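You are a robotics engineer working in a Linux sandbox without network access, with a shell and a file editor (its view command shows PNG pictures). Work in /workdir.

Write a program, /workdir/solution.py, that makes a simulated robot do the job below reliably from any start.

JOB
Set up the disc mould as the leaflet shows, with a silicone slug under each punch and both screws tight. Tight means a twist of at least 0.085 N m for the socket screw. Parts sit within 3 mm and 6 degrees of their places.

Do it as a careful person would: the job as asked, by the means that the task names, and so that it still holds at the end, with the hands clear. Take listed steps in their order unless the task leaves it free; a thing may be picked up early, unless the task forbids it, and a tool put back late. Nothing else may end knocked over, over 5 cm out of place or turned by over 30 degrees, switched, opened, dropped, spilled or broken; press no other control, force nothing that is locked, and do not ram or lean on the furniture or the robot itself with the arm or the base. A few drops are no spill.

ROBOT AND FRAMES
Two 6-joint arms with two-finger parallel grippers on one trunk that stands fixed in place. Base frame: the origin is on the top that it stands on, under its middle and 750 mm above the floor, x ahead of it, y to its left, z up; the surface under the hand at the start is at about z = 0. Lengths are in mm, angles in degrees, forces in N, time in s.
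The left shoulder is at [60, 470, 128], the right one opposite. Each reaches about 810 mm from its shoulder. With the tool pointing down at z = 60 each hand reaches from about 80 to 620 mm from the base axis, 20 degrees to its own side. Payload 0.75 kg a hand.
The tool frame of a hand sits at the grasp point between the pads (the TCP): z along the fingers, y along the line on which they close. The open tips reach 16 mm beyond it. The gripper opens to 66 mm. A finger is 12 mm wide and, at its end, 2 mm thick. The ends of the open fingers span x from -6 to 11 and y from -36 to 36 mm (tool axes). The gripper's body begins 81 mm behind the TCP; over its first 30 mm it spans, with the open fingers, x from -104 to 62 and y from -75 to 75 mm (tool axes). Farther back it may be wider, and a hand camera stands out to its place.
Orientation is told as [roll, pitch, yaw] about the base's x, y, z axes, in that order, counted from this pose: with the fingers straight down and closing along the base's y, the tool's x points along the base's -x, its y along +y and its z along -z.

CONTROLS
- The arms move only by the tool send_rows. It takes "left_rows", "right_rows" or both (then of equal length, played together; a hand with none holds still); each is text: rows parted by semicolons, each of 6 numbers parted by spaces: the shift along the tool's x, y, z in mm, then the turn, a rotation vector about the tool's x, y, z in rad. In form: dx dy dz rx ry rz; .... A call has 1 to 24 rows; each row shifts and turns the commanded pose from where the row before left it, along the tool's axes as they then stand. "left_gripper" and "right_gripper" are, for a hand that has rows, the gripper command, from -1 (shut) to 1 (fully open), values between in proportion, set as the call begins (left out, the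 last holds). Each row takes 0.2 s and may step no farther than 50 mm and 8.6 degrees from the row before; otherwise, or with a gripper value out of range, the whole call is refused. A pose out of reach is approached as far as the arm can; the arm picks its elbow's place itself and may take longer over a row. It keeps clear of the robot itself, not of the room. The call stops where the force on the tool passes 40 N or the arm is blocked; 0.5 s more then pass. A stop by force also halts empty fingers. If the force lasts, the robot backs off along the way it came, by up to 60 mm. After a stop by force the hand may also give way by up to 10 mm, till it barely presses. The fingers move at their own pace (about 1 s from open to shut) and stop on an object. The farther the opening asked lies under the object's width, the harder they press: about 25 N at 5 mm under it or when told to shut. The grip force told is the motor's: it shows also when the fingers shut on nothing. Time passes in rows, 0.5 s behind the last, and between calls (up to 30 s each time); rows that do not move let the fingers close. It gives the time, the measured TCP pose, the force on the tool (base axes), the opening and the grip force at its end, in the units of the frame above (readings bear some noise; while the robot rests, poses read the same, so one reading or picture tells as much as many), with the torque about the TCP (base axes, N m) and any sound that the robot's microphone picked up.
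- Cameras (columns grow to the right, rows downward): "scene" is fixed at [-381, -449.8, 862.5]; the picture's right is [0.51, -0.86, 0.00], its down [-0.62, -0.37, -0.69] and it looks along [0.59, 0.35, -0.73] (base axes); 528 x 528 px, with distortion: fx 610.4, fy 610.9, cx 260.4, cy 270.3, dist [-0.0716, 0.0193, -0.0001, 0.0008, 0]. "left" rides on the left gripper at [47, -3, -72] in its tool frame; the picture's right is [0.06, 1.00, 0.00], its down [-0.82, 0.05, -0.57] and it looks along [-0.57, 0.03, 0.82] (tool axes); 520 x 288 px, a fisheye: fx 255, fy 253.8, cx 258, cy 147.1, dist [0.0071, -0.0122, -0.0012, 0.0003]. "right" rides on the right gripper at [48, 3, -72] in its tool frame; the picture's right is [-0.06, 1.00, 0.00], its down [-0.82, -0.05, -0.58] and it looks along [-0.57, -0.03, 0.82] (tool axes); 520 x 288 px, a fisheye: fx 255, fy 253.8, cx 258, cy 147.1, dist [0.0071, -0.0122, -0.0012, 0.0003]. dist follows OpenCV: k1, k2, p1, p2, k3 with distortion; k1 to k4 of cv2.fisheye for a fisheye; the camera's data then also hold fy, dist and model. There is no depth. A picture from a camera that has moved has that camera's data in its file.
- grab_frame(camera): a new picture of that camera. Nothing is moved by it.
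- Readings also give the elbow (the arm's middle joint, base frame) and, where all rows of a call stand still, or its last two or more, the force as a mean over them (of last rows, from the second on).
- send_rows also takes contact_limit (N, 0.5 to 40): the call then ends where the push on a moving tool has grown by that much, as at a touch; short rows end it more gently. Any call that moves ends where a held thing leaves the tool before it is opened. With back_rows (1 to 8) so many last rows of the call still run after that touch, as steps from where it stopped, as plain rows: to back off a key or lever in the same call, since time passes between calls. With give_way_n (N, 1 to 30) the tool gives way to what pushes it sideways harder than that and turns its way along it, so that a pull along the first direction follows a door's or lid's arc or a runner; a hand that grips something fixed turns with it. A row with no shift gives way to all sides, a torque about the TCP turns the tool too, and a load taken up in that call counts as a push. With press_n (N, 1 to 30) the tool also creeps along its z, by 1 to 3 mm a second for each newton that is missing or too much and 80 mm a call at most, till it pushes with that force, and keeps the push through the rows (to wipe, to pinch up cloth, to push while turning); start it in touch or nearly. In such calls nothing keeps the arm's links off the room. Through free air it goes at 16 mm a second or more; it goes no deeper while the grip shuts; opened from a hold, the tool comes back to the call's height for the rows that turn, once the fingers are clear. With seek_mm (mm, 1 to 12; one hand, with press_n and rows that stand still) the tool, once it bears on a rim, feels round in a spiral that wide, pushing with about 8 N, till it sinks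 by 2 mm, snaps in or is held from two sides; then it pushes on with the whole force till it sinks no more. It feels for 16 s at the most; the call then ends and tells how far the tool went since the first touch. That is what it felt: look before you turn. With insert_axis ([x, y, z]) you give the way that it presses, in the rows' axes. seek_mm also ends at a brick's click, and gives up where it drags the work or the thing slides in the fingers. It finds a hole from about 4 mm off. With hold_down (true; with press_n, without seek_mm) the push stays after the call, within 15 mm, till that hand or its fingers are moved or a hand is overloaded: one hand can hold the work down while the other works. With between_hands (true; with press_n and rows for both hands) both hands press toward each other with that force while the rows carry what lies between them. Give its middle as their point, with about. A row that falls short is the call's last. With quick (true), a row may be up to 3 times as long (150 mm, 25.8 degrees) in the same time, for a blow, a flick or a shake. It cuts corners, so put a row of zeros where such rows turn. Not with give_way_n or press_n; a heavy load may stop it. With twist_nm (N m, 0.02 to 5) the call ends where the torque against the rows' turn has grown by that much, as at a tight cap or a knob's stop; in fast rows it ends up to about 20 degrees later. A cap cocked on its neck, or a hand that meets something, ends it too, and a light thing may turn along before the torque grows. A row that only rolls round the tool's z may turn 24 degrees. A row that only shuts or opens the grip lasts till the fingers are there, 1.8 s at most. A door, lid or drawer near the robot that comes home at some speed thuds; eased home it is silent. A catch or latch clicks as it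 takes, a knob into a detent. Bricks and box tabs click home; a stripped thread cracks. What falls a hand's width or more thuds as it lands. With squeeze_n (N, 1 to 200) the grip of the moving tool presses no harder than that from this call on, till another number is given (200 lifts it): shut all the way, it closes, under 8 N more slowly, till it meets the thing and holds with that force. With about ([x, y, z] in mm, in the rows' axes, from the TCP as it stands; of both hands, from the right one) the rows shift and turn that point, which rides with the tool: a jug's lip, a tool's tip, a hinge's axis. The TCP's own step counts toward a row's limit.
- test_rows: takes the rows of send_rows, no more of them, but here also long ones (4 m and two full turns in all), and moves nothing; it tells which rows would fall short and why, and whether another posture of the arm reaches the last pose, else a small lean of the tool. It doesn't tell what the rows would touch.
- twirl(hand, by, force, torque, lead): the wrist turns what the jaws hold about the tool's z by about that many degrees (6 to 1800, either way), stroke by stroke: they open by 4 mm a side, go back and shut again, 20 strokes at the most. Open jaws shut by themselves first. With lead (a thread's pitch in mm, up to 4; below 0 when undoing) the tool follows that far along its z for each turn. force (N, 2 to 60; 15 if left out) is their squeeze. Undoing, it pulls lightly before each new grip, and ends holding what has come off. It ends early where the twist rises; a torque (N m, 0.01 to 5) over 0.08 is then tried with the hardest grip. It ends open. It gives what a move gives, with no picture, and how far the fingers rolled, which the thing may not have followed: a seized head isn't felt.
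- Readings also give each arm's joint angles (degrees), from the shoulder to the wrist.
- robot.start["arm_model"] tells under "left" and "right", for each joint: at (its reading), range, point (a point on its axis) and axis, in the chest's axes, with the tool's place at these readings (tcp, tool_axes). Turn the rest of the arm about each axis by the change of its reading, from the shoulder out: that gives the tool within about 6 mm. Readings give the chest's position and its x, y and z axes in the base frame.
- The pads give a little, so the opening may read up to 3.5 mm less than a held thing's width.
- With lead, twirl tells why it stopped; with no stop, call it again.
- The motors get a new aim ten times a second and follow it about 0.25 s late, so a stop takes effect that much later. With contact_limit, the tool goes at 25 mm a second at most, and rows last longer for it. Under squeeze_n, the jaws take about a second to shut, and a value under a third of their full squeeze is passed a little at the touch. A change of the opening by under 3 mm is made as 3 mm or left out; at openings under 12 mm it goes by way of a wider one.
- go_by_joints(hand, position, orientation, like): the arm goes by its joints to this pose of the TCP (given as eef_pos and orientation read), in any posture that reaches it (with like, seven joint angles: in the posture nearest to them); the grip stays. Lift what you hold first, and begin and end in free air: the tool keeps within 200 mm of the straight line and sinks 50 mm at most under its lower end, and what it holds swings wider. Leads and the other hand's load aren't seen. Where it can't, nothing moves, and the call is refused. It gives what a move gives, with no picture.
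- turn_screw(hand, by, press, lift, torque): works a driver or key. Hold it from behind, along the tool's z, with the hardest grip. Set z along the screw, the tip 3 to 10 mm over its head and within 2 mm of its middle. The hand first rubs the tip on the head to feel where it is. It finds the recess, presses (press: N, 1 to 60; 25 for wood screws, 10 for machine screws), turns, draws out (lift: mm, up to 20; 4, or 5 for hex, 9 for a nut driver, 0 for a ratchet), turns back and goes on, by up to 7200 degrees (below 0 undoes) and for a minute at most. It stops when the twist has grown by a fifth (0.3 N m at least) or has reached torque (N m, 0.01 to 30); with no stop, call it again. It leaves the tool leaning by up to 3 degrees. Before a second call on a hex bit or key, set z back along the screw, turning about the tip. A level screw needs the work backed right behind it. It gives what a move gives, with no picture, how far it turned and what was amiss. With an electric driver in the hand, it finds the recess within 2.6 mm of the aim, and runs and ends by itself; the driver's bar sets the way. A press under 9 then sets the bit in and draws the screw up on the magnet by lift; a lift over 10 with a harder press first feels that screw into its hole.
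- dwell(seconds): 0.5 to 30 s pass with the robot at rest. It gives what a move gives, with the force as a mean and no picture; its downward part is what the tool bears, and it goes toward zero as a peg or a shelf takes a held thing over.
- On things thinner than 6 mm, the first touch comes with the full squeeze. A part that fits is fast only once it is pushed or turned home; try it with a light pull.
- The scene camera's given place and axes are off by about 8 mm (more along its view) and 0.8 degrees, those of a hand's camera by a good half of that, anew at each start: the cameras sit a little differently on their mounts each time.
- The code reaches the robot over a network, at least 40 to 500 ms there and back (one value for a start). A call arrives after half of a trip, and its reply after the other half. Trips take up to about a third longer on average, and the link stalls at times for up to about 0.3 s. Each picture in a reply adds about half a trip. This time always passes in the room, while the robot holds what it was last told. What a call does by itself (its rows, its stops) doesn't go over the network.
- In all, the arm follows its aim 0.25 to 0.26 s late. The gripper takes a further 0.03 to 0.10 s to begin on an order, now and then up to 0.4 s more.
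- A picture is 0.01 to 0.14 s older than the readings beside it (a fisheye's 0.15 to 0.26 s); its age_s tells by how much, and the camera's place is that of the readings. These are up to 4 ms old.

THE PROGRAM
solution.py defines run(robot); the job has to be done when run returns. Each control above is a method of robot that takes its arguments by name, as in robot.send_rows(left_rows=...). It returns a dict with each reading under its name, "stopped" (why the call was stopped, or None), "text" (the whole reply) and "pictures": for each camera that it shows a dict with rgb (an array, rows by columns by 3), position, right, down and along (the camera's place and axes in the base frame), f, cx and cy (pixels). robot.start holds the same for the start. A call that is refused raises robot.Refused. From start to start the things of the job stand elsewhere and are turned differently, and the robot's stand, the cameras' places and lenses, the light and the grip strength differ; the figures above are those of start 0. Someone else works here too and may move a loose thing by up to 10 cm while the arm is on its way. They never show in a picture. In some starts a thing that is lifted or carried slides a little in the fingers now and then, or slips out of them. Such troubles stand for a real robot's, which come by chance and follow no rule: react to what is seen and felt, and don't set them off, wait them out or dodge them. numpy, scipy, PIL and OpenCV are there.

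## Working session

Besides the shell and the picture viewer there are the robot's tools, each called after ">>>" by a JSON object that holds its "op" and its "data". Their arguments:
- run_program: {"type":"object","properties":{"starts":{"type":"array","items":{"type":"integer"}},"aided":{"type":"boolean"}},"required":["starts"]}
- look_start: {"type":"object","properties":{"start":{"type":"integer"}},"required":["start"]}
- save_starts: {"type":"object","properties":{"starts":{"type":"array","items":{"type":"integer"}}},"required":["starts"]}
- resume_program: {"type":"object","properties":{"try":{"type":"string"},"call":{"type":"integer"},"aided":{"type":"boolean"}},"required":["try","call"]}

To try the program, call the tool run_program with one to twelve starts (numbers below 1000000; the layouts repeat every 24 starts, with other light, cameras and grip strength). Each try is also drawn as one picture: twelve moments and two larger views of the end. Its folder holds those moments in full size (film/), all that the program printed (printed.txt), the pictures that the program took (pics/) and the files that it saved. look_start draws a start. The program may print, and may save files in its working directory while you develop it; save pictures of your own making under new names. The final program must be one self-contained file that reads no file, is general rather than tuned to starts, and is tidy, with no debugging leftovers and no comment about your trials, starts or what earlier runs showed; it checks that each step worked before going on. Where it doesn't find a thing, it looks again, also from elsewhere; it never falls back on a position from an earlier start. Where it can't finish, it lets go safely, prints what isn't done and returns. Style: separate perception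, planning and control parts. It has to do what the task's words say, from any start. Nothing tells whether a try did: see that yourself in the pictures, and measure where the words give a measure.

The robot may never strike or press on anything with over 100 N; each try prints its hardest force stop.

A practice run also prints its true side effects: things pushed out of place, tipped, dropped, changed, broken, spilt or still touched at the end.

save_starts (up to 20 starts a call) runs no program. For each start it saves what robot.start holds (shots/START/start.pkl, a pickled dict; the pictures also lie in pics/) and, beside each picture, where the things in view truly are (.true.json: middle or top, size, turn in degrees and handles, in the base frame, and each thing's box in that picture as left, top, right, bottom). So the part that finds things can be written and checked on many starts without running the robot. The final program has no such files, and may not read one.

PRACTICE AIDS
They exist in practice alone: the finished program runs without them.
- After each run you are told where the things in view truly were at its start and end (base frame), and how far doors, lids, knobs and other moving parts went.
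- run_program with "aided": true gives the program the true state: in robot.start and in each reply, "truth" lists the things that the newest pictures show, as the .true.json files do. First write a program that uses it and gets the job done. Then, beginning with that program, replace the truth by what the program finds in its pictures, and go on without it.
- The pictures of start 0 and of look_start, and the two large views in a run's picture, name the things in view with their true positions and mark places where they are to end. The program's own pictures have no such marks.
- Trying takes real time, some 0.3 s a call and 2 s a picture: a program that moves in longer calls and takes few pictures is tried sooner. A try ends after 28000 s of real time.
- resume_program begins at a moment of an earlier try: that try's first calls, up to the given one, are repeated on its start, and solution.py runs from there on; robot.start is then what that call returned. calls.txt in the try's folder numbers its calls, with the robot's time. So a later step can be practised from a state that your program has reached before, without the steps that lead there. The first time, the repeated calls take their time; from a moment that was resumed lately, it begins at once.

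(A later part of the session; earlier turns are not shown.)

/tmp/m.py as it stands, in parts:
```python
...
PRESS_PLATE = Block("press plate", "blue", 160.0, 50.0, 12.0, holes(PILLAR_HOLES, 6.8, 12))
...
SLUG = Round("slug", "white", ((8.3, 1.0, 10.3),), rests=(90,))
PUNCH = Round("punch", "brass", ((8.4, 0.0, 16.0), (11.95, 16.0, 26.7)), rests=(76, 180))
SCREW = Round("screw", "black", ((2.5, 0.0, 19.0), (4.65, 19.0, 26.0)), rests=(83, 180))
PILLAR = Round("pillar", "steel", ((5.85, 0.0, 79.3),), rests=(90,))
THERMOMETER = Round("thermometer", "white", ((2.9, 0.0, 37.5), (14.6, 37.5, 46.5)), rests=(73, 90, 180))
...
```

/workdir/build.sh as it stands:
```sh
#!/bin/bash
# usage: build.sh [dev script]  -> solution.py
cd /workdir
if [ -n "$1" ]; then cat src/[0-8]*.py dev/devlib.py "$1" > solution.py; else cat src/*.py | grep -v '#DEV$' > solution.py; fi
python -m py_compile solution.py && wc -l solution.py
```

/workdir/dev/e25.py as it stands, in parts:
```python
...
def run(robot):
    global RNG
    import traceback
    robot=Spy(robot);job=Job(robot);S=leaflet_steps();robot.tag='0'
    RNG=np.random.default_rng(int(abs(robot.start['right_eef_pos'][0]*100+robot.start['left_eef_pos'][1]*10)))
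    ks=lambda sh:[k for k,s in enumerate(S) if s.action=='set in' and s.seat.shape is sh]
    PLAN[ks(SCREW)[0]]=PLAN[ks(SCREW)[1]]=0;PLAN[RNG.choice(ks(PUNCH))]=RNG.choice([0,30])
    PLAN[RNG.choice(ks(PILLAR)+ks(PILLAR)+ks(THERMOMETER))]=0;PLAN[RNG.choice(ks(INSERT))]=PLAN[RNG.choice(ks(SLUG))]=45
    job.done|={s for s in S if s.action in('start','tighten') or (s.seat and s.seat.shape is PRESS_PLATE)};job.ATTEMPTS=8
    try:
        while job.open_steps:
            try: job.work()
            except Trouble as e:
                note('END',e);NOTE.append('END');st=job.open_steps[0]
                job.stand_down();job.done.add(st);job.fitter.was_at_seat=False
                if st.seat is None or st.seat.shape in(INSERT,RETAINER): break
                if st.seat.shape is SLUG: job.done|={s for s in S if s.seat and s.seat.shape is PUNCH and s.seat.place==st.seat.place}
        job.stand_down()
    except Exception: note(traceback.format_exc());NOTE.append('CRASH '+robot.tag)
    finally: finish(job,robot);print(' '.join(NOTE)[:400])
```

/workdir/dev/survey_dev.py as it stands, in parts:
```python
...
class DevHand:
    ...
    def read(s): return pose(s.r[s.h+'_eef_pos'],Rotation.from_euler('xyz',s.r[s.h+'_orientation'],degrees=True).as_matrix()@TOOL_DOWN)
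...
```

```bash
cd /workdir && cat src/25_astray.py && cat tmp/wall.py && cat dev/e20.py
```

```text
# ======================================================================================================
# Perception: finding a part that has been dropped, in whatever pose
# ======================================================================================================

PLAIN = (BOLSTER, RETAINER, PRESS_PLATE, RACK)   # things against which a part shows
UNSEEN = 0.3   # the strangeness of a pixel that tells nothing


def mat_region(picture):
    """The pixels within the outline of the mat."""
    mat = cv2.erode((has_colour(picture.rgb, "mat") * picture.clear).astype(np.uint8), np.ones((11, 11)))
    return cv2.fillConvexPoly(mat, cv2.convexHull(cv2.findNonZero(mat)), 1) if mat.any() else mat


def strangeness(view, shape):
    """For each pixel, from 0 to 1: whether it may show a part of this shape that is not among the known things."""
    picture = view.picture
    rows, columns = picture.lens.shape
    rays = 700 * picture.rays(np.dstack(np.meshgrid(np.arange(columns), np.arange(rows))).reshape(-1, 2).astype(float))

    def covered(things, swell):
        return hidden_by(things, rays, np.zeros(3), swell).reshape(rows, columns)

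    plain = [thing for thing in view.blockers if thing.shape in PLAIN]
    blind = (picture.clear * mat_region(picture) == 0) | covered([t for t in view.blockers if t not in plain], 2.5)
    if isinstance(shape, Block):
        return np.where(blind, UNSEEN, has_colour(picture.rgb, shape.colour)).astype(np.float32)
    known = blind.astype(np.uint8)
    for thing in plain:
        known |= covered([thing], 2.5) & ~covered([thing], -2.5)
        for pixel in visible_edges(picture, thing.shape, thing.pose, ())[1]:
            cv2.circle(known, tuple(map(int, np.round(pixel))), 4, 1, -1)
    slope = sum((cv2.Sobel(picture.rgb, -1, *order, scale=0.125) ** 2).sum(2) for order in ((0, 1), (1, 0)))
    grain = max(6.0 ** 2, 16 * np.median(slope[~blind])) if not blind.all() else 1.0
    edges = np.clip(2 * slope / (slope + grain) - 0.6, 0, 1) * (cv2.dilate(known, np.ones((3, 3))) == 0)
    across = int(1.5 * shape.radius * picture.focal[0] / view.camera[2, 3]) | 1
    filled = cv2.morphologyEx(edges, cv2.MORPH_CLOSE, cv2.getStructuringElement(cv2.MORPH_ELLIPSE, (across, across)))
    return np.maximum(filled, UNSEEN * known).astype(np.float32)


class Search:
    """A random search for the poses at which a shape covers what is strange in all the views."""

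    def __init__(self, views, shape, others):
        self.views, self.shape, self.others = views, shape, others
        self.maps = [strangeness(view, shape) for view in views]
        self.random = np.random.default_rng(0)
        skin = shape.skin() - UP * shape.height / 2
        self.body = 0.9 * skin[np.linspace(0, len(skin) - 1, 30).astype(int)]

    def rate(self, middles, turns, blur):
        """How well each pose does. The middles are raised so that the shape stays out of the bench."""
        offsets = self.body @ turns.as_matrix().transpose(0, 2, 1)
        middles[:, 2] = np.maximum(middles[:, 2], -offsets[..., 2].min(1) / 0.9)
        total = -9.0 * (gaps_to(self.others, middles) == 0)
        for view, strange in zip(self.views, self.maps):
            pixels = view.picture.project(carry(inv(view.camera), middles[:, None] + offsets))
            total = total + np.log(view.picture.sample(pixels, cv2.GaussianBlur(strange, (0, 0), blur)).mean(1) + 0.1)
        return total - len(self.views) * (np.log(UNSEEN + 0.1) + 0.002 * middles[:, 2])

    def bears_out(self, fit):
        """Whether a fit whose edges are faint covers much that is strange."""
        turns = Rotation.from_matrix(fit.pose[None, :3, :3])
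        rate = self.rate(Thing(self.shape, fit.pose).middle[None].copy(), turns, 1.5)[0]
        return fit.score > 0.47 and rate > 0.6 * len(self.views)

    def places(self, low, high, count):
        """The middles that do best within these bounds, well apart from each other."""
        middles = np.vstack([self.random.uniform((*low, -40), (*high, 85), (20000, 3))
                             for _ in range(int(np.prod(high - low) / 200 ** 2) + 1)])
        rates = np.hstack([self.rate(part, Rotation.random(len(part), random_state=self.random), 3.0)
                           for part in np.split(middles, len(middles) // 10000)])
        places = []
        while len(places) < count and rates.max() > -0.2:
            places.append(middles[rates.argmax()])
            rates[norm((middles - places[-1])[:, :2], axis=1) < 35] = -np.inf
        return places

    def poses(self, place, count=2000, keep=60):
        """The poses that do best near a place, each also end over end; for a turned part also all ways round there."""
        size = norm(self.body, axis=1).max()
        middles = place + self.random.normal(0, 5 + size / 4, (count, 3))
        turns = Rotation.random(count, random_state=self.random)
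        for scatter in (6.0, 4.0, 3.0, 2.0, 1.5, 1.0):
            best = np.resize(np.argsort(-self.rate(middles, turns, scatter / 2 + 1))[:keep], count)
            noise = self.random.normal(0, scatter, (2, count, 3)) * (np.arange(count) >= keep)[:, None]
            middles, turns = middles[best] + noise[0], Rotation.from_rotvec(noise[1] / size) * turns[best]
        flips = [pose(rotation=turn((angle, 0, 0))) @ pose(-UP * self.shape.height / 2) for angle in (0, np.pi)]
        poses = [pose(middles[k], turns[k].as_matrix()) @ flip for k in range(0, keep, keep // 6) for flip in flips]
        ways = [(yaw, tilt) for tilt, step in ((18, 72), (54, 40), (88, 30), (126, 45), (165, 120))
                for yaw in range(0, 360, step)]
        return poses + [tilted(self.shape, middles[0], *way) for way in ways if self.shape.rests]


def standing_poses(views, shape, level):
    """The poses at which single views show the top of a shape that stands at this level."""
    cell = 2.5 if isinstance(shape, Block) else 1.0
    return [guess for view in views
            for guess in Overhead(view.picture, view.camera, level + shape.height, cell).matches(shape, 5)
            if has_its_colour(view.picture, shape, inv(view.camera) @ guess, view.blockers)]


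def gaps_to(things, points):
    return np.min([thing.shape.distance(carry(inv(thing.pose), points)) for thing in things], axis=0)


def settled(shape, matrix, others):
    """The part at this pose, set right; None if it could not stay so, as it floats or lies inside other things."""
    middle = UP * shape.height / 2
    if isinstance(shape, Round) and len(shape.steps) == 1 and tilt_of(matrix) > 100:
        matrix = matrix @ pose(2 * middle, turn((np.pi, 0, 0)))
    part, low, skin = Thing(shape, at_rest(shape, matrix)), Thing(shape, on_bench(shape, matrix)), shape.skin() - middle
    core = carry(matrix, middle + skin - np.clip(skin, -4, 4))
    if core[:, 2].min() < -1 or gaps_to(others, core).min() == 0:
        return None
    if not is_propped(shape, matrix) and norm(low.middle - part.middle) < 4:
        return low
    return part if gaps_to(others, carry(matrix, middle + skin)).min() < 7 else None


def share_in(views, points, colour):
    """The mean share of these points that show a colour, among the views that have them in sight."""
    shares = [colour_share(view.picture, carry(inv(view.camera), points), colour, view.blockers) for view in views]
    return np.mean([share for share in shares if share is not None] or [0])


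def has_body_colour(views, part):
    """Whether a small part has its colour all along. Steel mirrors what is around it, and is not tested."""
    colour = {SCREW: "dark", SLUG: "white", PUNCH: "brass"}.get(part.shape)
    return not colour or share_in(views, carry(part.pose, axis_of(part.shape)), colour) > 0.5


def find_astray(views, shape, place, others):
    """The part near a place that fits all the views best, or None. It may stand, lie or lean, also on other things."""
    middle = pose(UP * shape.height / 2)

    def fits_from(starts, degrees):
        starts = [start for start in starts if norm((start[:3, 3] - place)[:2]) < 170]
        fits = [fit_views(views, shape, start, spread_in(middle, spread(8, degrees)), COARSE) for start in starts]
        return [fit for fit in fits if fit.seen > 1.3 and has_body_colour(views, Thing(shape, fit.pose))
                and settled(shape, fit.pose, others)]

    def best_of(fits):
        return sorted(fits, key=lambda fit: -fit.support * (0.7 if is_propped(shape, fit.pose) else 1))[:1]

    levels = {round(thing.place[2] + thing.shape.height) for thing in others if thing.shape in PLAIN
              and thing.shape.distance(carry(inv(thing.pose), [place * (1, 1, 0)]))[0] < 100}
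    fits = fits_from([guess for level in {0} | levels for guess in standing_poses(views, shape, level)], (0.5, 0.5, 5))
    search = Search(views, shape, others)
    steps = [*np.diag([0, 0, 0, 0.4, 0.4, 0])[3:5], *np.diag([0, 0, 0, -0.4, -0.4, 0])[3:5],
             *np.outer((-0.25, 0, 0.25), [0, 0, shape.height, 0, 0, 0])]
    for spot in search.places(place[:2] - 100, place[:2] + 100, 3):
        for fit in best_of(fits_from(search.poses(spot), 20)):
            fits += fits_from([fit.pose @ middle @ step_pose(step) @ inv(middle) for step in steps], 20)
    fits = best_of([fit for fit in fits if fit.score > 0.58] or [fit for fit in fits if search.bears_out(fit)])
    note('astray', ['%.2f %.1f %.0f' % (fit.score, fit.seen, fit.support) for fit in fits])  #DEV
    return settled(shape, fits[0].pose, others) if fits else None


def gleam_map(view, points, across):
    """How much brighter these points of a level are than the mat so many cells across, from 0 to 1; and which show.

    The mast's foot does not count as a blocker, since its shape is wider than it is and would hide what touches it.
    """
    picture, seen_from = view.picture, carry(inv(view.camera), points)
    pixels, blockers = picture.project(seen_from), [thing for thing in view.blockers if thing.shape != MAST[0].shape]
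    seen = picture.shows(pixels) & (norm(seen_from, axis=2) < 480)
    seen &= ~hidden_by(blockers, seen_from.reshape(-1, 3), np.zeros(3), -1.5).reshape(seen.shape)
    white = np.where(seen, picture.sample(pixels).min(2), 255).astype(np.float32)
    ground = cv2.morphologyEx(white, cv2.MORPH_OPEN, np.ones((across, across)))
    gleam = np.maximum(white - ground - 8, 0)
    return np.array([seen * gleam / (gleam + 20 + 0.3 * ground), seen], np.float32)


def find_pillar(views, place, reach, yaws=range(0, 180, 2)):
    """A pillar that lies on the mat within this reach of a place, or None.

    Its flanks mirror the mat, so that it has no clear outline. It is found by the bright bar along its top.
    """
    cell, length, radius = 1.0 + reach / 200, PILLAR.height, PILLAR.radius
    steps = np.arange(-reach - length, reach + length, cell)
    points = np.dstack(np.meshgrid(steps, steps, 1.6 * radius, indexing="ij")) + place * (1, 1, 0)
    gleam, seen = sum(gleam_map(view, points, int(3.2 * radius / cell)) for view in views)
    flanks = np.vstack([axis_of(PILLAR) + (0, side * 2 * radius, 0) for side in (-1, 1)])
    steps = cell * np.arange(-int(0.7 * length / cell), int(0.7 * length / cell) + 1)
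    offsets, best = np.dstack(np.meshgrid(steps, steps, 0, indexing="ij")), (0.3, None)
    for yaw in yaws:
        along, aside, _ = np.abs(carry(flat_pose(0, 0, -yaw), offsets)).transpose(2, 0, 1)
        bar = np.clip(length / 2 - along, 0, 1) * np.clip(1.2 - aside / radius, 0, 1)
        beside = (along < length / 2) & (np.abs(aside - 1.6 * radius) < 1.5)
        beyond = (np.abs(along - 0.6 * length) < 5) & (aside < 3)
        kernel = bar / bar.sum() - 0.7 * beside / beside.sum() - 0.4 * beyond / beyond.sum()
        scores = cv2.filter2D(gleam / (seen + 0.2), -1, kernel) * (np.abs(points - place)[..., :2].max(2) < reach)
        lying = resting(PILLAR, points.reshape(-1, 3)[scores.argmax()], yaw, 90)
        if scores.max() > best[0] and share_in(views, carry(lying, flanks), "mat or its sheen") > 0.6:
            best = (scores.max(), Thing(PILLAR, lying))
    note('gleam %.2f' % best[0], best[1] and best[1].middle)  #DEV
    return best[1]


def follow_pillar(views, pillar):
    """The pose of a lying pillar near its known one, or None. Slanting views mislead along it, so that is kept."""
    yaw, axis = yaw_at(PILLAR, pillar.pose, 90), pillar.pose[:3, 2]
    seen = find_pillar(views, pillar.middle, 12, yaw + np.arange(-8, 9, 2))
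    return seen and shifted(seen.pose, axis * (axis @ (pillar.middle - seen.middle)))
exec(open('/workdir/tmp/as.py').read())
import time
from multiprocessing import Pool
def one(a):
    sh,k=a;shape=M.__dict__[sh];rng=np.random.default_rng(k)
    seat=[s for s in SEATS if s.shape is shape][-1];st=leaflet_steps().index(Step('set in',seat))
    job=load_state(None,'/workdir/runs/037_start%d/state%d.pkl'%(53+k%12,st));b=job.bench;b.__dict__.setdefault('mirages',[])
    for _ in range(999):
        side=rng.choice([-1,1]);yaw=rng.uniform(0,360) if k%2 else rng.choice([0,180])+rng.normal(0,5)
        rest=resting(shape,(rng.uniform(-90,90),side*rng.uniform(33,90),0),yaw,shape.rests[0])
        gap=BOLSTER.distance(carry(rest,shape.skin())).min();T=Thing(shape,b.mould.pose@rest)
        if 0.2<gap<12 and gaps_to([t for t in b.things() if t.shape is not BOLSTER]+list(MAST),carry(T.pose,shape.skin())).min()>3: break
    b.loose.append(T);t=time.time();R=Route(b,seat)
    try: g=R.grasp([T])
    except Trouble:
        t1=time.time()
        try:
            sd,f,l=plan_shove(b,T,rng);Bi=inv(b.mould.pose);r='%s mid %s %s -> %s lean %d'%(sd,carry(Bi,T.middle)[:2].round(),carry(Bi@f,PINCH).round(),carry(Bi@l,PINCH).round(),180-tilt_of(f))
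        except Trouble: r='NOSHOVE'
        return '%s gap %.0f yaw %.0f NONE %.0fs %s %.0fs'%(sh,gap,wrap(yaw,180),t1-t,r,time.time()-t1)
    mk=not any(g.grip is gr for v in R.known_costs.values() for _,gr in v)
    sp=Space(g.side,b.things(without=T),g.opening);cl=sp.postures([g.tool(T.pose)])[1][0]
    s='%s gap %.0f yaw %.0f %s %s w %.0f op %.0f lean %d spin %d bl %d cl %.1f'%(sh,gap,wrap(yaw,180),'MAKE' if mk else 'norm',g.side[0],g.grip.width,g.opening,g.grip.lean,g.spin,g.is_blind(b),cl)
    if mk:
        b.loose.remove(T);h=Held(shape,inv(g.tool(T.pose))@g.frame(T.pose),g.grip.width)
        try: r=R.rest(g.side,h);s+=' rest %d'%tilt_of(r)
        except Trouble: s+=' NOREST'
    return s+' %.0fs'%(time.time()-t)
for s in Pool(2).imap(one,[(sh,k) for sh in sys.argv[1].split(',') for k in range(int(sys.argv[2]))]): print(s,flush=True)
RESUME=None
def checkpoint(job,step,trouble):
    robot=job.hands.of['left'].robot;k=leaflet_steps().index(step);robot.tag='%d %s'%(k,step)
    if not trouble and k not in SAVED:
        SAVED.add(k);save_state(job,robot,'state%d.pkl'%k);open('steps.txt','a').write('%d %s call %d\n'%(k,step,robot.n))
        if k==1: note('cal',[job.bench.calibration.errors[h][:8] for h in SIDES]);note([(t.shape.name[:4],t.place[:2].round().tolist()) for t in job.bench.things()])
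        if k%4==1: finish(job,robot)
    if trouble: print(k,str(trouble)[:44])
SAVED=set()
def finish(job,robot): dump(robot,cal=(job.bench.calibration.errors,job.bench.calibration.mounts),B=job.bench.mould and job.bench.mould.pose)
def run(robot):
    import traceback
    robot=Spy(robot);job=Job(robot)
    try:
        if RESUME:
            job=load_state(robot,'/workdir/runs/%s/state%d.pkl'%RESUME)
        prepare(job,robot)
        try: job.work()
        except Trouble as e: note('END',e);print('END',robot.tag,str(e)[:60])
        job.stand_down();print('open',len(job.open_steps))
    except Exception: note(traceback.format_exc());print('CRASH',robot.tag)
    finally: finish(job,robot)
def prepare(job,robot): pass
```

```bash
cd /workdir && python - <<'E'
s=open('dev/e25.py').read()
a=s.index("    PLAN[ks(SCREW)[0]]");b=s.index("    try:\n        while job.open_steps")
s=s[:a]+'''    PLAN[ks(SCREW)[1]]=PLAN[ks(PILLAR)[0]]=PLAN[ks(PILLAR)[1]]=0
    job.done|={s for s in S if s.action in('start','tighten') or (s.seat and s.seat.shape in(PRESS_PLATE,SLUG,PUNCH,THERMOMETER))};job.ATTEMPTS=10
'''+s[b:]
open('dev/e26.py','w').write(s)
E
./build.sh dev/e20.py && timeout 500 python tmp/smoke.py 037_start54 330 2>&1 | tail -5; ./build.sh dev/e26.py; cat tmp/smoke.py
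```

```text
3104 solution.py
5 the screw has given way in the fingers
5 there is no place to put the screw down
5 the screw has given way in the fingers
5 there is no place to put the screw down
calls 331 80 s
3128 solution.py
# kinematic mock: runs solution.py against the logged pictures of a run. usage: smoke.py RUN [max calls]
import sys,os,pickle,time,numpy as np
src=open('/workdir/solution.py').read();import types;M=types.ModuleType('solution');sys.modules['solution']=M;exec(compile(src,'solution.py','exec'),M.__dict__)
d=pickle.load(open('/workdir/runs/%s/log.pkl'%sys.argv[1],'rb'));MAX=int(sys.argv[2]) if len(sys.argv)>2 else 10**9
os.makedirs('/tmp/smoke',exist_ok=True);os.chdir('/tmp/smoke')
ARM={h:M.Arm(h) for h in M.SIDES};P=[e for e in d['log'] if e['kind']=='pic']
for e in P: e['j']=ARM[e['h']].joints(M.read_pose(e['r'],e['h']))
class Done(BaseException): pass
class R:
    class Refused(Exception): pass
    def __init__(s): s.start=d['start'];s.r={k:v for k,v in s.start.items() if k!='pictures'};s.cmd={h:M.read_pose(s.r,h) for h in M.SIDES};s.n=0
    def hand(s,h):
        f=sys._getframe()
        while f and not isinstance(f.f_locals.get('self'),M.Hand): f=f.f_back
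        return f.f_locals['self']
    def step(s):
        f=sys._getframe()
        while f and 'step' not in f.f_locals or (f and not isinstance(f.f_locals['step'],M.Step)): f=f.f_back
        return M.leaflet_steps().index(f.f_locals['step']) if f else 99
    def reply(s,h):
        s.n+=1
        if s.n>MAX: raise Done
        H=s.hand(h);j=ARM[h].joints(s.cmd[h]);q=j-(ARM[h].joints(H.command_for(j))-j);T=ARM[h].tool(q);s.r=dict(s.r,stopped=None)
        s.r[h+'_eef_pos']=T[:3,3].tolist();s.r[h+'_orientation']=M.Rotation.from_matrix(T[:3,:3]@M.TOOL_DOWN).as_euler('xyz',degrees=True).tolist();return s.r
    def send_rows(s,**k):
        h='left' if 'left_rows' in k else 'right'
        for row in k[h+'_rows'].split(';'):
            v=np.array(row.split(),float);assert np.linalg.norm(v[:3])<=50*(1+2*k.get('quick',0)) and np.linalg.norm(v[3:])<=.1501*(1+2*k.get('quick',0)),v
            s.cmd[h]=s.cmd[h]@M.step_pose(v)
        r=s.reply(h)
        if h+'_gripper' in k:
            g=k[h+'_gripper'];f=sys._getframe()
            while f and f.f_code.co_name not in('grip','stroke'): f=f.f_back
            r[h+'_finger_gap']=33*(g+1) if g>-1 else (f.f_locals.get('width',9)-.7 if f else 0);r[h+'_gripper_force']=30*(g==-1)
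        if 'twist_nm' in k: r['stopped']='the torque grew'
        return r
    def go_by_joints(s,hand,position,orientation,like):
        s.cmd[hand]=M.read_pose({hand+'_eef_pos':position,hand+'_orientation':orientation},hand);return s.reply(hand)
    def grab_frame(s,camera):
        j=ARM[camera].joints(M.read_pose(s.r,camera));k=s.step();s.n+=1
        e=min((e for e in P if e['h']==camera),key=lambda e:np.abs(e['j']-j).sum()+3*abs(int(e['tag'].split()[0] or 0)-k)+abs(e['r'][camera+'_finger_gap']-s.r[camera+'_finger_gap']))
        if np.abs(e['j']-j).max()<4:
            for f in('_eef_pos','_orientation'): s.hand(camera).reply[camera+f]=e['r'][camera+f]
        return dict(pictures={camera:e['pic']},truth=e['truth'])
t0=time.time();r=R()
if len(sys.argv)>3:
    M.RESUME=(sys.argv[1],int(sys.argv[3]))
    def prep(job,robot):
        for h,H in job.hands.of.items():
            r.cmd[h]=H.command
            for k,v in H.reply.items():
                if k.startswith(h): r.r[k]=v
        robot.last=r.r
    M.prepare=prep
try: M.run(r)
except Done: pass
print('calls',r.n,'%.0f s'%(time.time()-t0))
if os.path.exists('notes.txt'): os.system('grep -E "==|TROUBLE|Error" notes.txt | cut -c1-110 | tail -25')
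```

```bash
cd /workdir && sed -n 150,315p src/10_shapes.py
```

```text
    def skin(self):
        return join(self.rim(0, 20) + self.rim(self.height, 20) + [(self.corners(0), self.corners(0))])[0]

    def distance(self, points):
        half = np.array([self.length, self.width, self.height]) / 2
        return norm(np.maximum(np.abs(points - UP * half) - half, 0), axis=1)


@dataclass(frozen=True)
class Stack:
    """Things that are put together and seen as one."""
    members: tuple

    def edges(self, eye):
        curves = []
        for member in self.members:
            points, tangents = member.shape.edges(carry(inv(member.pose), eye))
            points, tangents = carry(member.pose, points), tangents @ member.pose[:3, :3].T
            seen = ~hidden_by([other for other in self.members if other is not member], points, eye)
            curves.append((points[seen], tangents[seen]))
        return join(curves)


def hidden_by(things, points, eye, swell=0.7):
    hidden = np.zeros(len(points), bool)
    for thing in things:
        own = inv(thing.pose)
        hidden |= thing.shape.hides(carry(own, points), carry(own, eye), swell)
    return hidden


def holes(places, radius, shift=0.0):
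    return tuple((x + shift, y, radius) for x, y in places)


# Places in the bolster's frame; its x runs toward the thermometer's end.
POCKETS = ((-48.0, 0.0), (-12.0, 0.0), (24.0, 0.0))
SCREW_HOLES = ((-80.0, -13.0), (56.0, 13.0))
PILLAR_HOLES = ((-80.0, 13.0), (56.0, -13.0))
THERMOMETER_HOLE = (88.0, 0.0)
PLATE_MIDDLE = (-12.0, 0.0)

BOLSTER = Block("bolster", "steel", 200.0, 66.0, 28.0, holes(POCKETS, 15.2) + holes(PILLAR_HOLES, 6.1)
                + holes(SCREW_HOLES, 2.6) + holes([THERMOMETER_HOLE], 3.0))
RETAINER = Block("retainer plate", "red", 160.0, 50.0, 12.0, holes(POCKETS, 12.9, 12) + holes(PILLAR_HOLES, 6.6, 12)
                 + holes(SCREW_HOLES, 3.4, 12))
PRESS_PLATE = Block("press plate", "blue", 160.0, 50.0, 12.0, holes(PILLAR_HOLES, 6.8, 12))
RACK = Block("rack", "beige", 240.0, 40.0, 26.0)
INSERT = Round("insert", "steel", ((14.75, 0.0, 18.3), (12.25, 18.3, 39.6)), bore=9.0, rests=(90, 180))
SLUG = Round("slug", "white", ((8.3, 1.0, 10.3),), rests=(90,))
PUNCH = Round("punch", "brass", ((8.4, 0.0, 16.0), (11.95, 16.0, 26.7)), rests=(76, 180))
SCREW = Round("screw", "black", ((2.5, 0.0, 19.0), (4.65, 19.0, 26.0)), rests=(83, 180))
PILLAR = Round("pillar", "steel", ((5.85, 0.0, 79.3),), rests=(90,))
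THERMOMETER = Round("thermometer", "white", ((2.9, 0.0, 37.5), (14.6, 37.5, 46.5)), rests=(73, 90, 180))
KEY_STAND = Block("key's stand", "beige", 60.0, 45.0, 18.0)
KEY_ROOM = Block("hex key", "black", 130.0, 50.0, 23.0)
RACK_SLOTS = ((SCREW, -99.5, 13.0), (SCREW, -57.5, 13.0), (PILLAR, -10.0, 4.0), (PILLAR, 40.0, 4.0),
              (THERMOMETER, 98.0, 4.0))
RACKED = (SCREW, PILLAR, THERMOMETER)
BORE_BOTTOM, SLUG_THICKNESS, SLUG_TOP_RADIUS = 20.0, 11.0, 7.6
LEAFLET_WIDTH, LEAFLET_HEIGHT, LEAFLET_LEAN = 400.0, 300.0, 22.0

# The point of the tool, between the fingertips, at which parts are gripped.
PINCH = np.array([3.0, 0.0, 15.5])


class Fingers:
    """The fingers in the tool's frame. Their y is counted outward from the half opening."""

    TIP_NEAR = np.array([8.47, 0.22, 16.7])
    TIP_FAR = np.array([-1.52, -0.09, 15.76])
    ROOT_FAR = np.array([-21.83, 5.59, -40.0])
    BACK_NEAR = np.array([17.15, 22.87, -30.0])

    def __init__(self, opening):
        self.opening = opening

    def both(self, points):
        return [np.multiply(points, (1, side, 1)) + (0, side * self.opening / 2, 0) for side in (-1, 1)]

    def edges(self, eye):
        curves = []
        for near, far, root, back in self.both([self.TIP_NEAR, self.TIP_FAR, self.ROOT_FAR, self.BACK_NEAR]):
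            curves += [line(0.85 * near + 0.15 * far, 0.15 * near + 0.85 * far, 8), line(far, root, 30),
                       line(near, 0.4 * near + 0.6 * back, 24)]
        return join(curves)

    def outlines(self):
        """For each finger, its outline from the back over the tip to the root."""
        near, far, root, back = self.TIP_NEAR, self.TIP_FAR, self.ROOT_FAR, self.BACK_NEAR
        return self.both([back, (back + near) / 2, near, far, (far + root) / 2, root, 1.3 * root - 0.3 * far])


@dataclass(eq=False)
class Thing:
    """A shape at a pose."""
    shape: object
    pose: np.ndarray

    @property
    def place(self):
        return self.pose[:3, 3]

    @property
    def middle(self):
        return carry(self.pose, UP * self.shape.height / 2)

    @property
    def fallen(self):
        return tilt_of(self.pose) > 45

    def seen_from(self, frame):
        return Thing(self.shape, inv(frame) @ self.pose)


def tilted(shape, middle, yaw, tilt):
    """The pose of a part with its middle at this place, and its top tilted toward this yaw."""
    tilting = pose(rotation=turn((0, np.radians(tilt), 0)))
    return flat_pose(*middle[:2], yaw, middle[2]) @ tilting @ pose(-UP * shape.height / 2)


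def resting(shape, place, yaw, tilt):
    """The pose of a part that rests on the bench with its middle over this place."""
    if not tilt:
        return flat_pose(*place[:2], yaw)
    sunk = tilted(shape, (*place[:2], 0), yaw, tilt)
    outline = [(radius, 0, z) for radius, low, high in shape.steps for z in (low, high)]
    return shifted(sunk, -UP * carry(sunk, outline)[:, 2].min())


def nearest_rest(shape, matrix):
    return min((0, *shape.rests), key=lambda rest: abs(rest - tilt_of(matrix)))


def yaw_at(shape, matrix, tilt):
    """The way in which a part points at this tilt. A turned part that stands has no yaw."""
    if isinstance(shape, Block):
        return yaw_of(matrix)
    return np.degrees(np.arctan2(matrix[1, 2], matrix[0, 2])) if tilt % 180 else 0.0


def is_propped(shape, matrix):
    """Whether a part could not rest at this tilt on a level."""
    return abs(nearest_rest(shape, matrix) - tilt_of(matrix)) > 10


def at_rest(shape, matrix):
    """The pose with its tilt set right, unless the part is propped."""
    propped = is_propped(shape, matrix)
    if propped and isinstance(shape, Block):
        return matrix
    tilt = tilt_of(matrix) if propped else nearest_rest(shape, matrix)
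    return tilted(shape, Thing(shape, matrix).middle, yaw_at(shape, matrix, tilt), tilt)


def on_bench(shape, matrix):
    """The nearest pose in which a part rests on the bench."""
    tilt = nearest_rest(shape, matrix)
    return resting(shape, Thing(shape, matrix).middle, yaw_at(shape, matrix, tilt), tilt)


MAST = (Thing(Round("mast", "grey", ((51.0, 0.0, 42.0), (37.0, 42.0, 102.0))), pose()),
        Thing(Round("pole", "grey", ((21.0, 0.0, 600.0),)), pose((-3, 0, 95), turn((0, np.radians(-18), 0)))))
ARM_FOOT = Round("arm's foot", "black", ((108.0, 0.0, 78.0), (50.0, 78.0, 150.0)))
ARM_FEET = {"left": Thing(ARM_FOOT, pose((60, 470, 0))), "right": Thing(ARM_FOOT, pose((60, -470, 0)))}
```

```bash
cd /workdir && cat src/26_bench.py
```

```text
# ======================================================================================================
# Perception: what lies where
# ======================================================================================================

HELD_SPREAD = spread((0.7, 0.3, 0.5), (0.8, 2.0, 1))
SLID_SPREAD = spread((3.0, 0.5, 4.0), (2, 8, 3))
SLIDES = [step_pose((x, 0, z, 0, np.radians(pivot), 0))
          for x in (-4, 0, 4) for z in (-3, 0, 3, 7) for pivot in (-10, 0, 10)]


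@dataclass(eq=False)
class Holder(Thing):
    """The mould or the rack, with what stands in it. Members are in its frame, and the first is its own body."""
    members: list

    @property
    def whole(self):
        return Stack(tuple(self.members))


@dataclass(eq=False)
class Held(Thing):
    """A thing in the tool's frame. Fits start from its anchor, so that their errors do not add up."""
    width: float

    def __post_init__(self):
        self.anchor = self.as_grasped = self.pose


def upright(matrix, level=None):
    return flat_pose(*matrix[:2, 3], yaw_of(matrix), matrix[2, 3] if level is None else level)


def within(picture, camera, thing):
    """The share of a thing's top that lies in the picture, and not too far off."""
    points = carry(inv(camera) @ thing.pose, thing.shape.face())
    return np.mean(picture.shows(picture.project(points)) & (norm(points, axis=1) < 420))


def shows_ring_in_bore(picture, camera_insert, radius, height):
    """How clearly a picture shows a ring that lies down in an insert's bore, from 0 to 1."""
    eye, (points, tangents) = inv(camera_insert)[:3, 3], ring(0, 0, height, radius, 48)
    at_mouth = points + (eye - points) * (INSERT.height - height) / (eye[2] - height)
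    seen = picture.shows(picture.project(carry(camera_insert, points)))
    seen &= norm(at_mouth[:, :2], axis=1) < INSERT.bore - 1
    if seen.sum() < 8:
        return 0.0
    pixels, normals = pixels_and_normals(picture, camera_insert, points[seen], tangents[seen])
    offsets, strength = picture.edges_across(pixels, normals, 3)
    return (strength * np.exp(-0.5 * offsets ** 2)).max(1).mean()


class Bench:
    """The things on the bench, as the pictures have shown them."""

    def __init__(self, calibration):
        self.calibration = calibration
        self.mould = self.rack = self.leaflet = None
        self.keys = []
        self.slots = [Thing(shape, pose((x, 0, z))) for shape, x, z in RACK_SLOTS]
        self.racked = [Thing(RACK, pose()), *self.slots]
        self.loose = []
        self.mirages = []
        self.searched = defaultdict(list)
        self.missed_at = None

    def things(self, without=None):
        """Everything that is known, in the base frame."""
        joined = [Thing(member.shape, holder.pose @ member.pose) for holder in (self.mould, self.rack) if holder
                  for member in holder.members if without not in (holder, member)]
        return joined + [thing for thing in (*self.loose, self.leaflet) if thing and thing is not without]

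    def blockers(self, camera, without=None):
        return [thing.seen_from(camera) for thing in (*self.things(without), *MAST)]

    def pose_of(self, part):
        return at_rest(part.shape, self.rack.pose @ part.pose if part in self.racked else part.pose)

    def spares(self, shape):
        return [part for part in self.loose + (self.racked if self.rack else []) if part.shape is shape]

    def forget(self, part):
        for known in (self.racked, self.loose):
            if part in known:
                known.remove(part)

    def lose(self, part):
        """Forgets a part, which is to be looked for near its last place."""
        self.missed_at = Thing(part.shape, self.pose_of(part)).middle
        self.forget(part)

    def refute(self, part):
        """Forgets a part that a close look has not borne out. What is refuted twice is not believed again."""
        self.mirages.append(Thing(part.shape, self.pose_of(part)))
        self.lose(part)

    def is_mirage(self, thing):
        return sum(old.shape is thing.shape and old.fallen == thing.fallen and norm(old.middle - thing.middle) < 10
                   for old in self.mirages) > 1

    def fits_of(self, thing, pictures):
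        """For each picture that should show a thing, its fit there."""
        pairs = []
        for picture in pictures:
            camera = self.calibration.camera(picture)
            if within(picture, camera, thing) > 0.4:
                blockers = self.blockers(camera, thing)
                fit = fit_resting(picture, camera, thing, spread((4, 4, 2), (0.6, 0.6, 2)), star(4, 3),
                                  COARSE[1:], blockers, thing.whole if isinstance(thing, Holder) else None)
                if not looks_like(picture, thing.shape, fit.pose, blockers):
                    fit.score = min(fit.score, 0.3)
                pairs += [(picture, fit)] * bool(fit.seen > 0.3)
        return pairs

    def candidates(self, shape, pictures, least_support=0.04):
        """Unknown things of one shape that stand on the mat, those that most pictures agree on first."""
        found, others = [], [*self.things(), *MAST]
        for picture in pictures:
            camera = self.calibration.camera(picture)
            for fit in find_loose(picture, camera, shape, others):
                seen = on_bench(shape, camera @ fit.pose)
                found += ([Holder(RACK, seen @ flat_pose(0, 0, half), self.racked) for half in (0, 180)]
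                          if shape is RACK else [Thing(shape, seen)])
        distinct = [a for k, a in enumerate(found) if not self.is_mirage(a)
                    and not any(norm(pose_gap(a.pose, b.pose) * (1, 1, 1, 9, 9, 9)) < 5 for b in found[:k])]
        support = {thing: sum(fit.seen ** 2 * (fit.score - 0.5) for _, fit in self.fits_of(thing, pictures))
                   for thing in distinct}
        ranked = []
        for thing in sorted(distinct, key=lambda thing: -support[thing]):
            apart = max(18, shape.height / 2)
            if support[thing] > least_support and all(norm(thing.middle - other.middle) > apart for other in ranked):
                ranked.append(thing)
        note('cands', shape.name, [(t.middle[:2].round().tolist(), round(tilt_of(t.pose)), round(yaw_of(t.pose)), round(float(support[t]), 2)) for t in ranked])  #DEV
        return ranked

    def learn_from(self, thing, pictures):
        """Calibrates the arms on a flat thing."""
        for picture, fit in self.fits_of(thing, pictures):
            if fit.score > (0.6 if thing is self.rack else 0.75) and fit.seen > 0.45:
                self.calibration.add(picture, fit, thing)

    def find_mould(self, pictures):
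        """Finds the bolster with arms that are not calibrated yet, and takes a first calibration from it."""
        sightings = [(picture, fit) for picture in pictures
                     for fit in find_loose(picture, self.calibration.camera(picture), BOLSTER, list(MAST), rough=True)]
        sightings.sort(key=lambda pair: -pair[1].seen * (pair[1].score - 0.65))
        mould, chosen = None, {}
        for picture, fit in sightings:
            seen = upright(self.calibration.camera(picture) @ fit.pose, 0.0)
            note('bolster', picture.side, '%.2f %.2f' % (fit.score, fit.seen), seen[:2, 3], round(yaw_of(seen)))  #DEV
            mould = mould or Holder(BOLSTER, seen, [Thing(BOLSTER, pose())])
            if abs(wrap(yaw_of(seen) - yaw_of(mould.pose))) < 15 and norm(seen[:3, 3] - mould.place) < 70:
                chosen.setdefault(picture.side, (picture, fit))
        if len(chosen) < len(self.calibration.arms):
            return False
        self.mould = mould
        for picture, fit in chosen.values():
            self.calibration.add(picture, fit, mould)
        return True

    def find_mould_again(self, pictures):
        """Finds the mould, with all that is in it, by its uppermost plate."""
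        plate = [member for member in self.mould.members if isinstance(member.shape, Block)][-1]
        best = (0.08, None)
        for picture in pictures:
            camera = self.calibration.camera(picture)
            for guess in Overhead(picture, camera, plate.place[2] + plate.shape.height, 2.5).matches(plate.shape, 2):
                for half in (0, 180):
                    mould = inv(camera) @ guess @ flat_pose(0, 0, half) @ inv(plate.pose)
                    fit = fit_shape(picture, self.mould.whole, mould, spread((4, 4, 2), (0.6, 0.6, 3)), COARSE[1:])
                    best = max(best, (fit.seen * (fit.score - 0.6), camera @ fit.pose), key=first_of)
        if best[1] is not None:
            self.mould.pose = upright(best[1], 0.0)
        return best[1] is not None

    def find_leaflet(self, pictures):
        self.leaflet = None
        rims = [paper_rim(picture, self.calibration.camera(picture), self.things()) for picture in pictures]
        self.leaflet = fit_leaflet(np.vstack(rims))

    def find_rack(self, pictures):
        """Looks for the rack, unless the pictures bear out its known place or do not show that."""
        if self.rack is None or max((fit.score for _, fit in self.fits_of(self.rack, pictures)), default=1) < 0.55:
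            self.rack = None
            self.rack = next(iter(self.candidates(RACK, pictures)), None)

    def find_in_rack(self, shape, pictures):
        """Looks into the rack's slots for this shape that are thought to be empty."""
        self.find_rack(pictures)
        for slot in self.slots:
            if self.rack and slot.shape is shape and slot not in self.racked:
                self.racked.append(slot)
                part = Thing(shape, self.pose_of(slot))
                seen = [self.see_spare(picture, slot) is not None for picture in pictures
                        if within(picture, self.calibration.camera(picture), part) > 0.9]
                if self.is_mirage(part) or sum(seen) <= len(seen) / 2:
                    self.racked.remove(slot)

    def find_spares(self, shape, count, pictures, **options):
        """Makes up the known parts of a shape to this count, as far as the pictures show more."""
        missing = count - len(self.spares(shape))
        if missing > 0:
            self.loose += self.candidates(shape, pictures, **options)[:missing]

    def views(self, pictures, more=(), without=None):
        """Pictures as views of the base frame, in which the known things and some more are blockers."""
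        cameras, more = [self.calibration.camera(picture) for picture in pictures], [*more, *ARM_FEET.values()]
        return [View(picture, camera, self.blockers(camera, without) + [thing.seen_from(camera) for thing in more])
                for picture, camera in zip(pictures, cameras)]

    def suspects(self, shape, pictures):
        """Places at which a part of this shape may have come to rest, those that were searched least often first."""
        views = self.views(pictures, self.keys)
        middle = np.mean([view.camera[:3, 3] for view in views], axis=0)
        found = [find_pillar(views, middle, 330)] if shape is PILLAR else []
        places = [thing.middle for thing in found + self.candidates(shape, pictures, 0.2) if thing]
        places += Search(views, shape, [*self.things(), *MAST, *self.keys, *ARM_FEET.values()]).places(
            np.maximum(middle[:2] - 330, BENCH_LOW), np.minimum(middle[:2] + 330, BENCH_HIGH), 8)
        note('suspects', shape.name, np.round(places).tolist())  #DEV
        return sorted(places, key=lambda place: sum(norm((place - old)[:2]) < 45 for old in self.searched[shape]))

    def find_near(self, shape, place, pictures):
        """Looks for an unknown part of this shape, in any pose, in close pictures of a place."""
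        self.searched[shape].append(place)
        if len(pictures) < 2:
            return
        keys = self.keys if shape is SCREW else []
        views = self.views(pictures, keys)
        part = find_pillar(views, place, 130) if shape is PILLAR else None
        if part is None or self.is_mirage(part):
            part = find_astray(views, shape, place, [*self.things(), *MAST, *keys])
        note('near', shape.name, place.round(), len(pictures), part and (part.middle, round(tilt_of(part.pose))))  #DEV
        if part and not self.is_mirage(part):
            self.loose.append(part)

    def find_key(self, pictures):
        self.keys = [Thing(KEY_ROOM, stand.pose) for stand in self.candidates(KEY_STAND, pictures)[:1]]

    def see_holder(self, picture, holder, blockers=(), guess=None):
        """The pose at which a picture shows the mould or the rack; None if it is not near its place.

        Its known place follows if it has been pushed.
        """
        camera = self.calibration.camera(picture)
        guess = inv(camera) @ (holder.pose if guess is None else guess)
        fit = fit_around(picture, holder.whole, guess, spread((2, 2, 2.5), (0.35, 0.35, 0.5)),
                         [pose(UP * z) for z in (0, -3, 3)], COARSE[2:], blockers)
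        if fit.score < 0.6 and fit.seen > 0.12:
            fit = fit_around(picture, holder.whole, guess, spread((5, 5, 2.5), (0.35, 0.35, 2.5)),
                             star(7), COARSE, blockers)
        note('  group %s %.2f %.2f' % (holder.shape.name, fit.score, fit.seen), step_of(inv(guess) @ fit.pose) * DEG)  #DEV
        if fit.score < 0.55 or fit.seen < (0.08 if fit.score > 0.75 else 0.12):
            return None
        seen = camera @ fit.pose
        if norm(pose_gap(seen, holder.pose) * (1, 1, 0, 0, 0, 80)) > 2.5:
            holder.pose = upright(seen, 0.0)
        return seen

    def see_bolster(self, picture, mould):
        """Refines the mould's pose by the bolster's edges alone, since what lies on it has play."""
        camera = self.calibration.camera(picture)
        guess = inv(camera) @ mould
        others = [Thing(member.shape, guess @ member.pose) for member in self.mould.members[1:]]
        fit = fit_shape(picture, BOLSTER, guess, spread(1.5, (0.3, 0.3, 1)), FINE[1:], others)
        note('  bolster %.2f %d' % (fit.score, fit.points), step_of(inv(guess) @ fit.pose) * DEG)  #DEV
        return camera @ fit.pose if fit.score > 0.55 else mould

    def see_member(self, picture, mould, member, blockers=(), rise=0.0, tilt=0.05):
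        """The fit, in the mould's frame, of a part in it. It may stand higher by up to rise, and tilt so much."""
        camera_mould = inv(self.calibration.camera(picture)) @ mould
        others = [*blockers, *(Thing(m.shape, camera_mould @ m.pose) for m in self.mould.members if m is not member)]
        aside = max(0.4, 0.3 * tilt)
        covariance = spread((aside, aside, 0.2 + rise / 3), (tilt, tilt, 0.5))
        axes = ring(0, 0, 0, np.radians(1.8 * tilt), 5)[0] if tilt > 1 else ()
        leans = [pose()] + [pose(rotation=turn(axis)) for axis in axes]
        offsets = [pose(UP * z) @ lean for z in np.arange(0, rise + 1, 3) for lean in leans]
        fit = fit_around(picture, member.shape, camera_mould @ member.pose, covariance, offsets, FINE[1:], others)
        if rise and not has_its_colour(picture, member.shape, fit.pose, others):
            fit.score = min(fit.score, 0.3)
        fit.pose = inv(camera_mould) @ fit.pose
        return fit

    def see_cocked(self, sightings, member, rise):
        """The pose, in the mould's frame, of a part that may sit high or cocked; None unless the pictures agree on one.

        Sightings are pictures with the mould's pose in each.
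        """
        cameras = [inv(mould) @ self.calibration.camera(picture) for picture, mould in sightings]
        views = [View(picture, camera, [other.seen_from(camera) for other in self.mould.members])
                 for (picture, _), camera in zip(sightings, cameras)]
        guesses = [self.see_member(picture, mould, member, rise=rise, tilt=5.0) for picture, mould in sightings]
        fits = [fit_views(views, member.shape, guess.pose, spread(1.5, 4)) for guess in guesses if guess.score > 0.65]
        note('  cocked', [(round(float(f.score), 2), round(float(f.seen), 2), (pose_gap(f.pose, member.pose) * DEG).round(1).tolist()) for f in guesses + fits])  #DEV
        best = max(fits, key=lambda fit: fit.score, default=Fit(member.pose))
        return best.pose if best.score > (0.68 if member.shape is SLUG else 0.52) and best.seen > 0.4 else None

    def see_play(self, picture, plate):
        """The pose, in the mould's frame, of the plate on top of it; None unless it and the bolster are seen."""
        guess = inv(self.calibration.camera(picture)) @ self.mould.pose @ plate.pose
        top = fit_around(picture, replace(plate.shape, aloft=True), guess, spread((3, 3, 2.5), (0.2, 0.2, 1)),
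                         star(3.5), COARSE[2:])
        under = top.pose @ inv(plate.pose)
        blockers = [Thing(member.shape, under @ member.pose) for member in (plate, *self.mould.members[1:])]
        base = fit_around(picture, BOLSTER, under, spread((3, 3, 0.3), (0.05, 0.05, 1)), star(3), FINE, blockers)
        note('  play %.2f %.2f %.2f %d' % (top.score, top.seen, base.score, base.points), pose_gap(inv(base.pose) @ top.pose, plate.pose) * DEG, true_play())  #DEV
        return inv(base.pose) @ top.pose if min(top.score, base.score) > 0.7 and base.points > 20 else None

    def see_slug(self, picture, mould, slug):
        """Above zero if a picture shows a slug's top down in its insert, below zero if it shows the bare bottom."""
        insert = min((m for m in self.mould.members if m.shape is INSERT), key=lambda m: norm(m.place - slug.place))
        camera_insert = inv(self.calibration.camera(picture)) @ mould @ self.see_member(picture, mould, insert).pose
        eye = inv(camera_insert)[:3, 3] - UP * INSERT.height
        if norm(eye[:2]) > 0.5 * eye[2]:
            return 0.0
        return (shows_ring_in_bore(picture, camera_insert, SLUG_TOP_RADIUS, BORE_BOTTOM + SLUG_THICKNESS)
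                - shows_ring_in_bore(picture, camera_insert, INSERT.bore, BORE_BOTTOM))

    def see_mould_with(self, picture, member):
        """The mould's pose in a picture, whether this part is in it or not; None if it is not near its place."""
        filled = self.see_holder(picture, Holder(BOLSTER, self.mould.pose, self.mould.members + [member]))
        return self.see_holder(picture, self.mould) if filled is None else filled

    def judge(self, picture, mould, member, expected):
        """1 if a picture shows a part at home in the mould, -1 if it shows that it is not, and else 0."""
        if member.shape is SLUG:
            evidence = self.see_slug(picture, mould, member)
            note('  judge slug %.2f' % evidence)  #DEV
            return int(evidence > 0.1) - int(evidence < -0.15)
        fit = self.see_member(picture, mould, member, rise=5.0, tilt=2.0 if member.shape is THERMOMETER else 0.5)
        off = abs(fit.pose[2, 3] - member.place[2])
        note('  judge %.2f %.2f' % (fit.score, fit.seen), pose_gap(fit.pose, member.pose) * DEG)  #DEV
        if fit.seen < 0.25:
            return 0
        return int(fit.score > (0.55 if expected else 0.68) and off < 3) - int(fit.score < 0.52 or off > 4)

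    def see_spare(self, picture, part, guess=None):
        """Where a picture shows a part that is still to be set in; None if it is not near its place or the guess."""
        camera, reach = self.calibration.camera(picture), 6.0 if guess is None else 2.0
        if guess is None and part in self.racked:
            rack = self.see_holder(picture, self.rack)
            if rack is not None:
                guess, reach = at_rest(part.shape, rack @ part.pose), 2.0
        thing = Thing(part.shape, self.pose_of(part) if guess is None else guess)
        if thing.shape is PILLAR and thing.middle[2] < 1.5 * PILLAR.radius:
            return follow_pillar(self.views([picture], without=part), thing)
        blockers, flat = self.blockers(camera, part), isinstance(part.shape, Block)
        fit = fit_resting(picture, camera, thing, spread((reach, reach, 2 if flat else 0.3), (0.3, 0.3, 3)),
                          star(reach), COARSE if reach > 3 else FINE, blockers)
        note('  spare %s %.2f %.2f' % (part.shape.name, fit.score, fit.seen), pose_gap(camera @ fit.pose, thing.pose) * DEG)  #DEV
        coloured = any(test(picture, part.shape, fit.pose, blockers) for test in (has_its_colour, is_not_mat))
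        return at_rest(part.shape, camera @ fit.pose) if fit.score > 0.5 and coloured else None

    def see_held(self, picture, held):
        """Updates a held part's pose in the tool's frame. Returns the fit's score.

        A part slides out of the fingers far more readily than into them, so it takes less to believe that, or that
        it has not slid after all. A pose that matches well only by hiding most of its edges counts for less.
        """
        mount = self.calibration.mount(picture.side)
        guess, pinch = inv(mount) @ held.anchor, inv(held.anchor) @ pose(PINCH)

        def merit(slid):
            outward = step_of(inv(guess @ pinch) @ slid.pose @ pinch)[2] > 2.2
            likely = outward or norm(pose_gap(mount @ slid.pose, held.as_grasped)[:3]) < 1.5
            shown = min(1.25 * slid.points / max(fit.points, 1), 1)
            return slid.score * shown - (0.35 if not likely else 0.2 if held.shape is SLUG else 0.08)

        fit = fit_shape(picture, held.shape, guess, spread_in(pinch, HELD_SPREAD), FINE[1:])
        slid = max((fit_shape(picture, held.shape, guess, spread_in(pinch, SLID_SPREAD),
                              start=guess @ pinch @ slide @ inv(pinch)) for slide in SLIDES), key=merit)
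        note('  held %.2f %.2f' % (fit.score, fit.seen), step_of(inv(pinch) @ inv(guess) @ fit.pose @ pinch) * DEG, 'slid %.2f' % slid.score, step_of(inv(pinch) @ inv(guess) @ slid.pose @ pinch) * DEG, picture.opening, 'ADOPT' * int(merit(slid) > fit.score))  #DEV
        if merit(slid) > fit.score:
            fit, held.anchor = slid, mount @ slid.pose
        held.pose = mount @ fit.pose
        return fit.score
```

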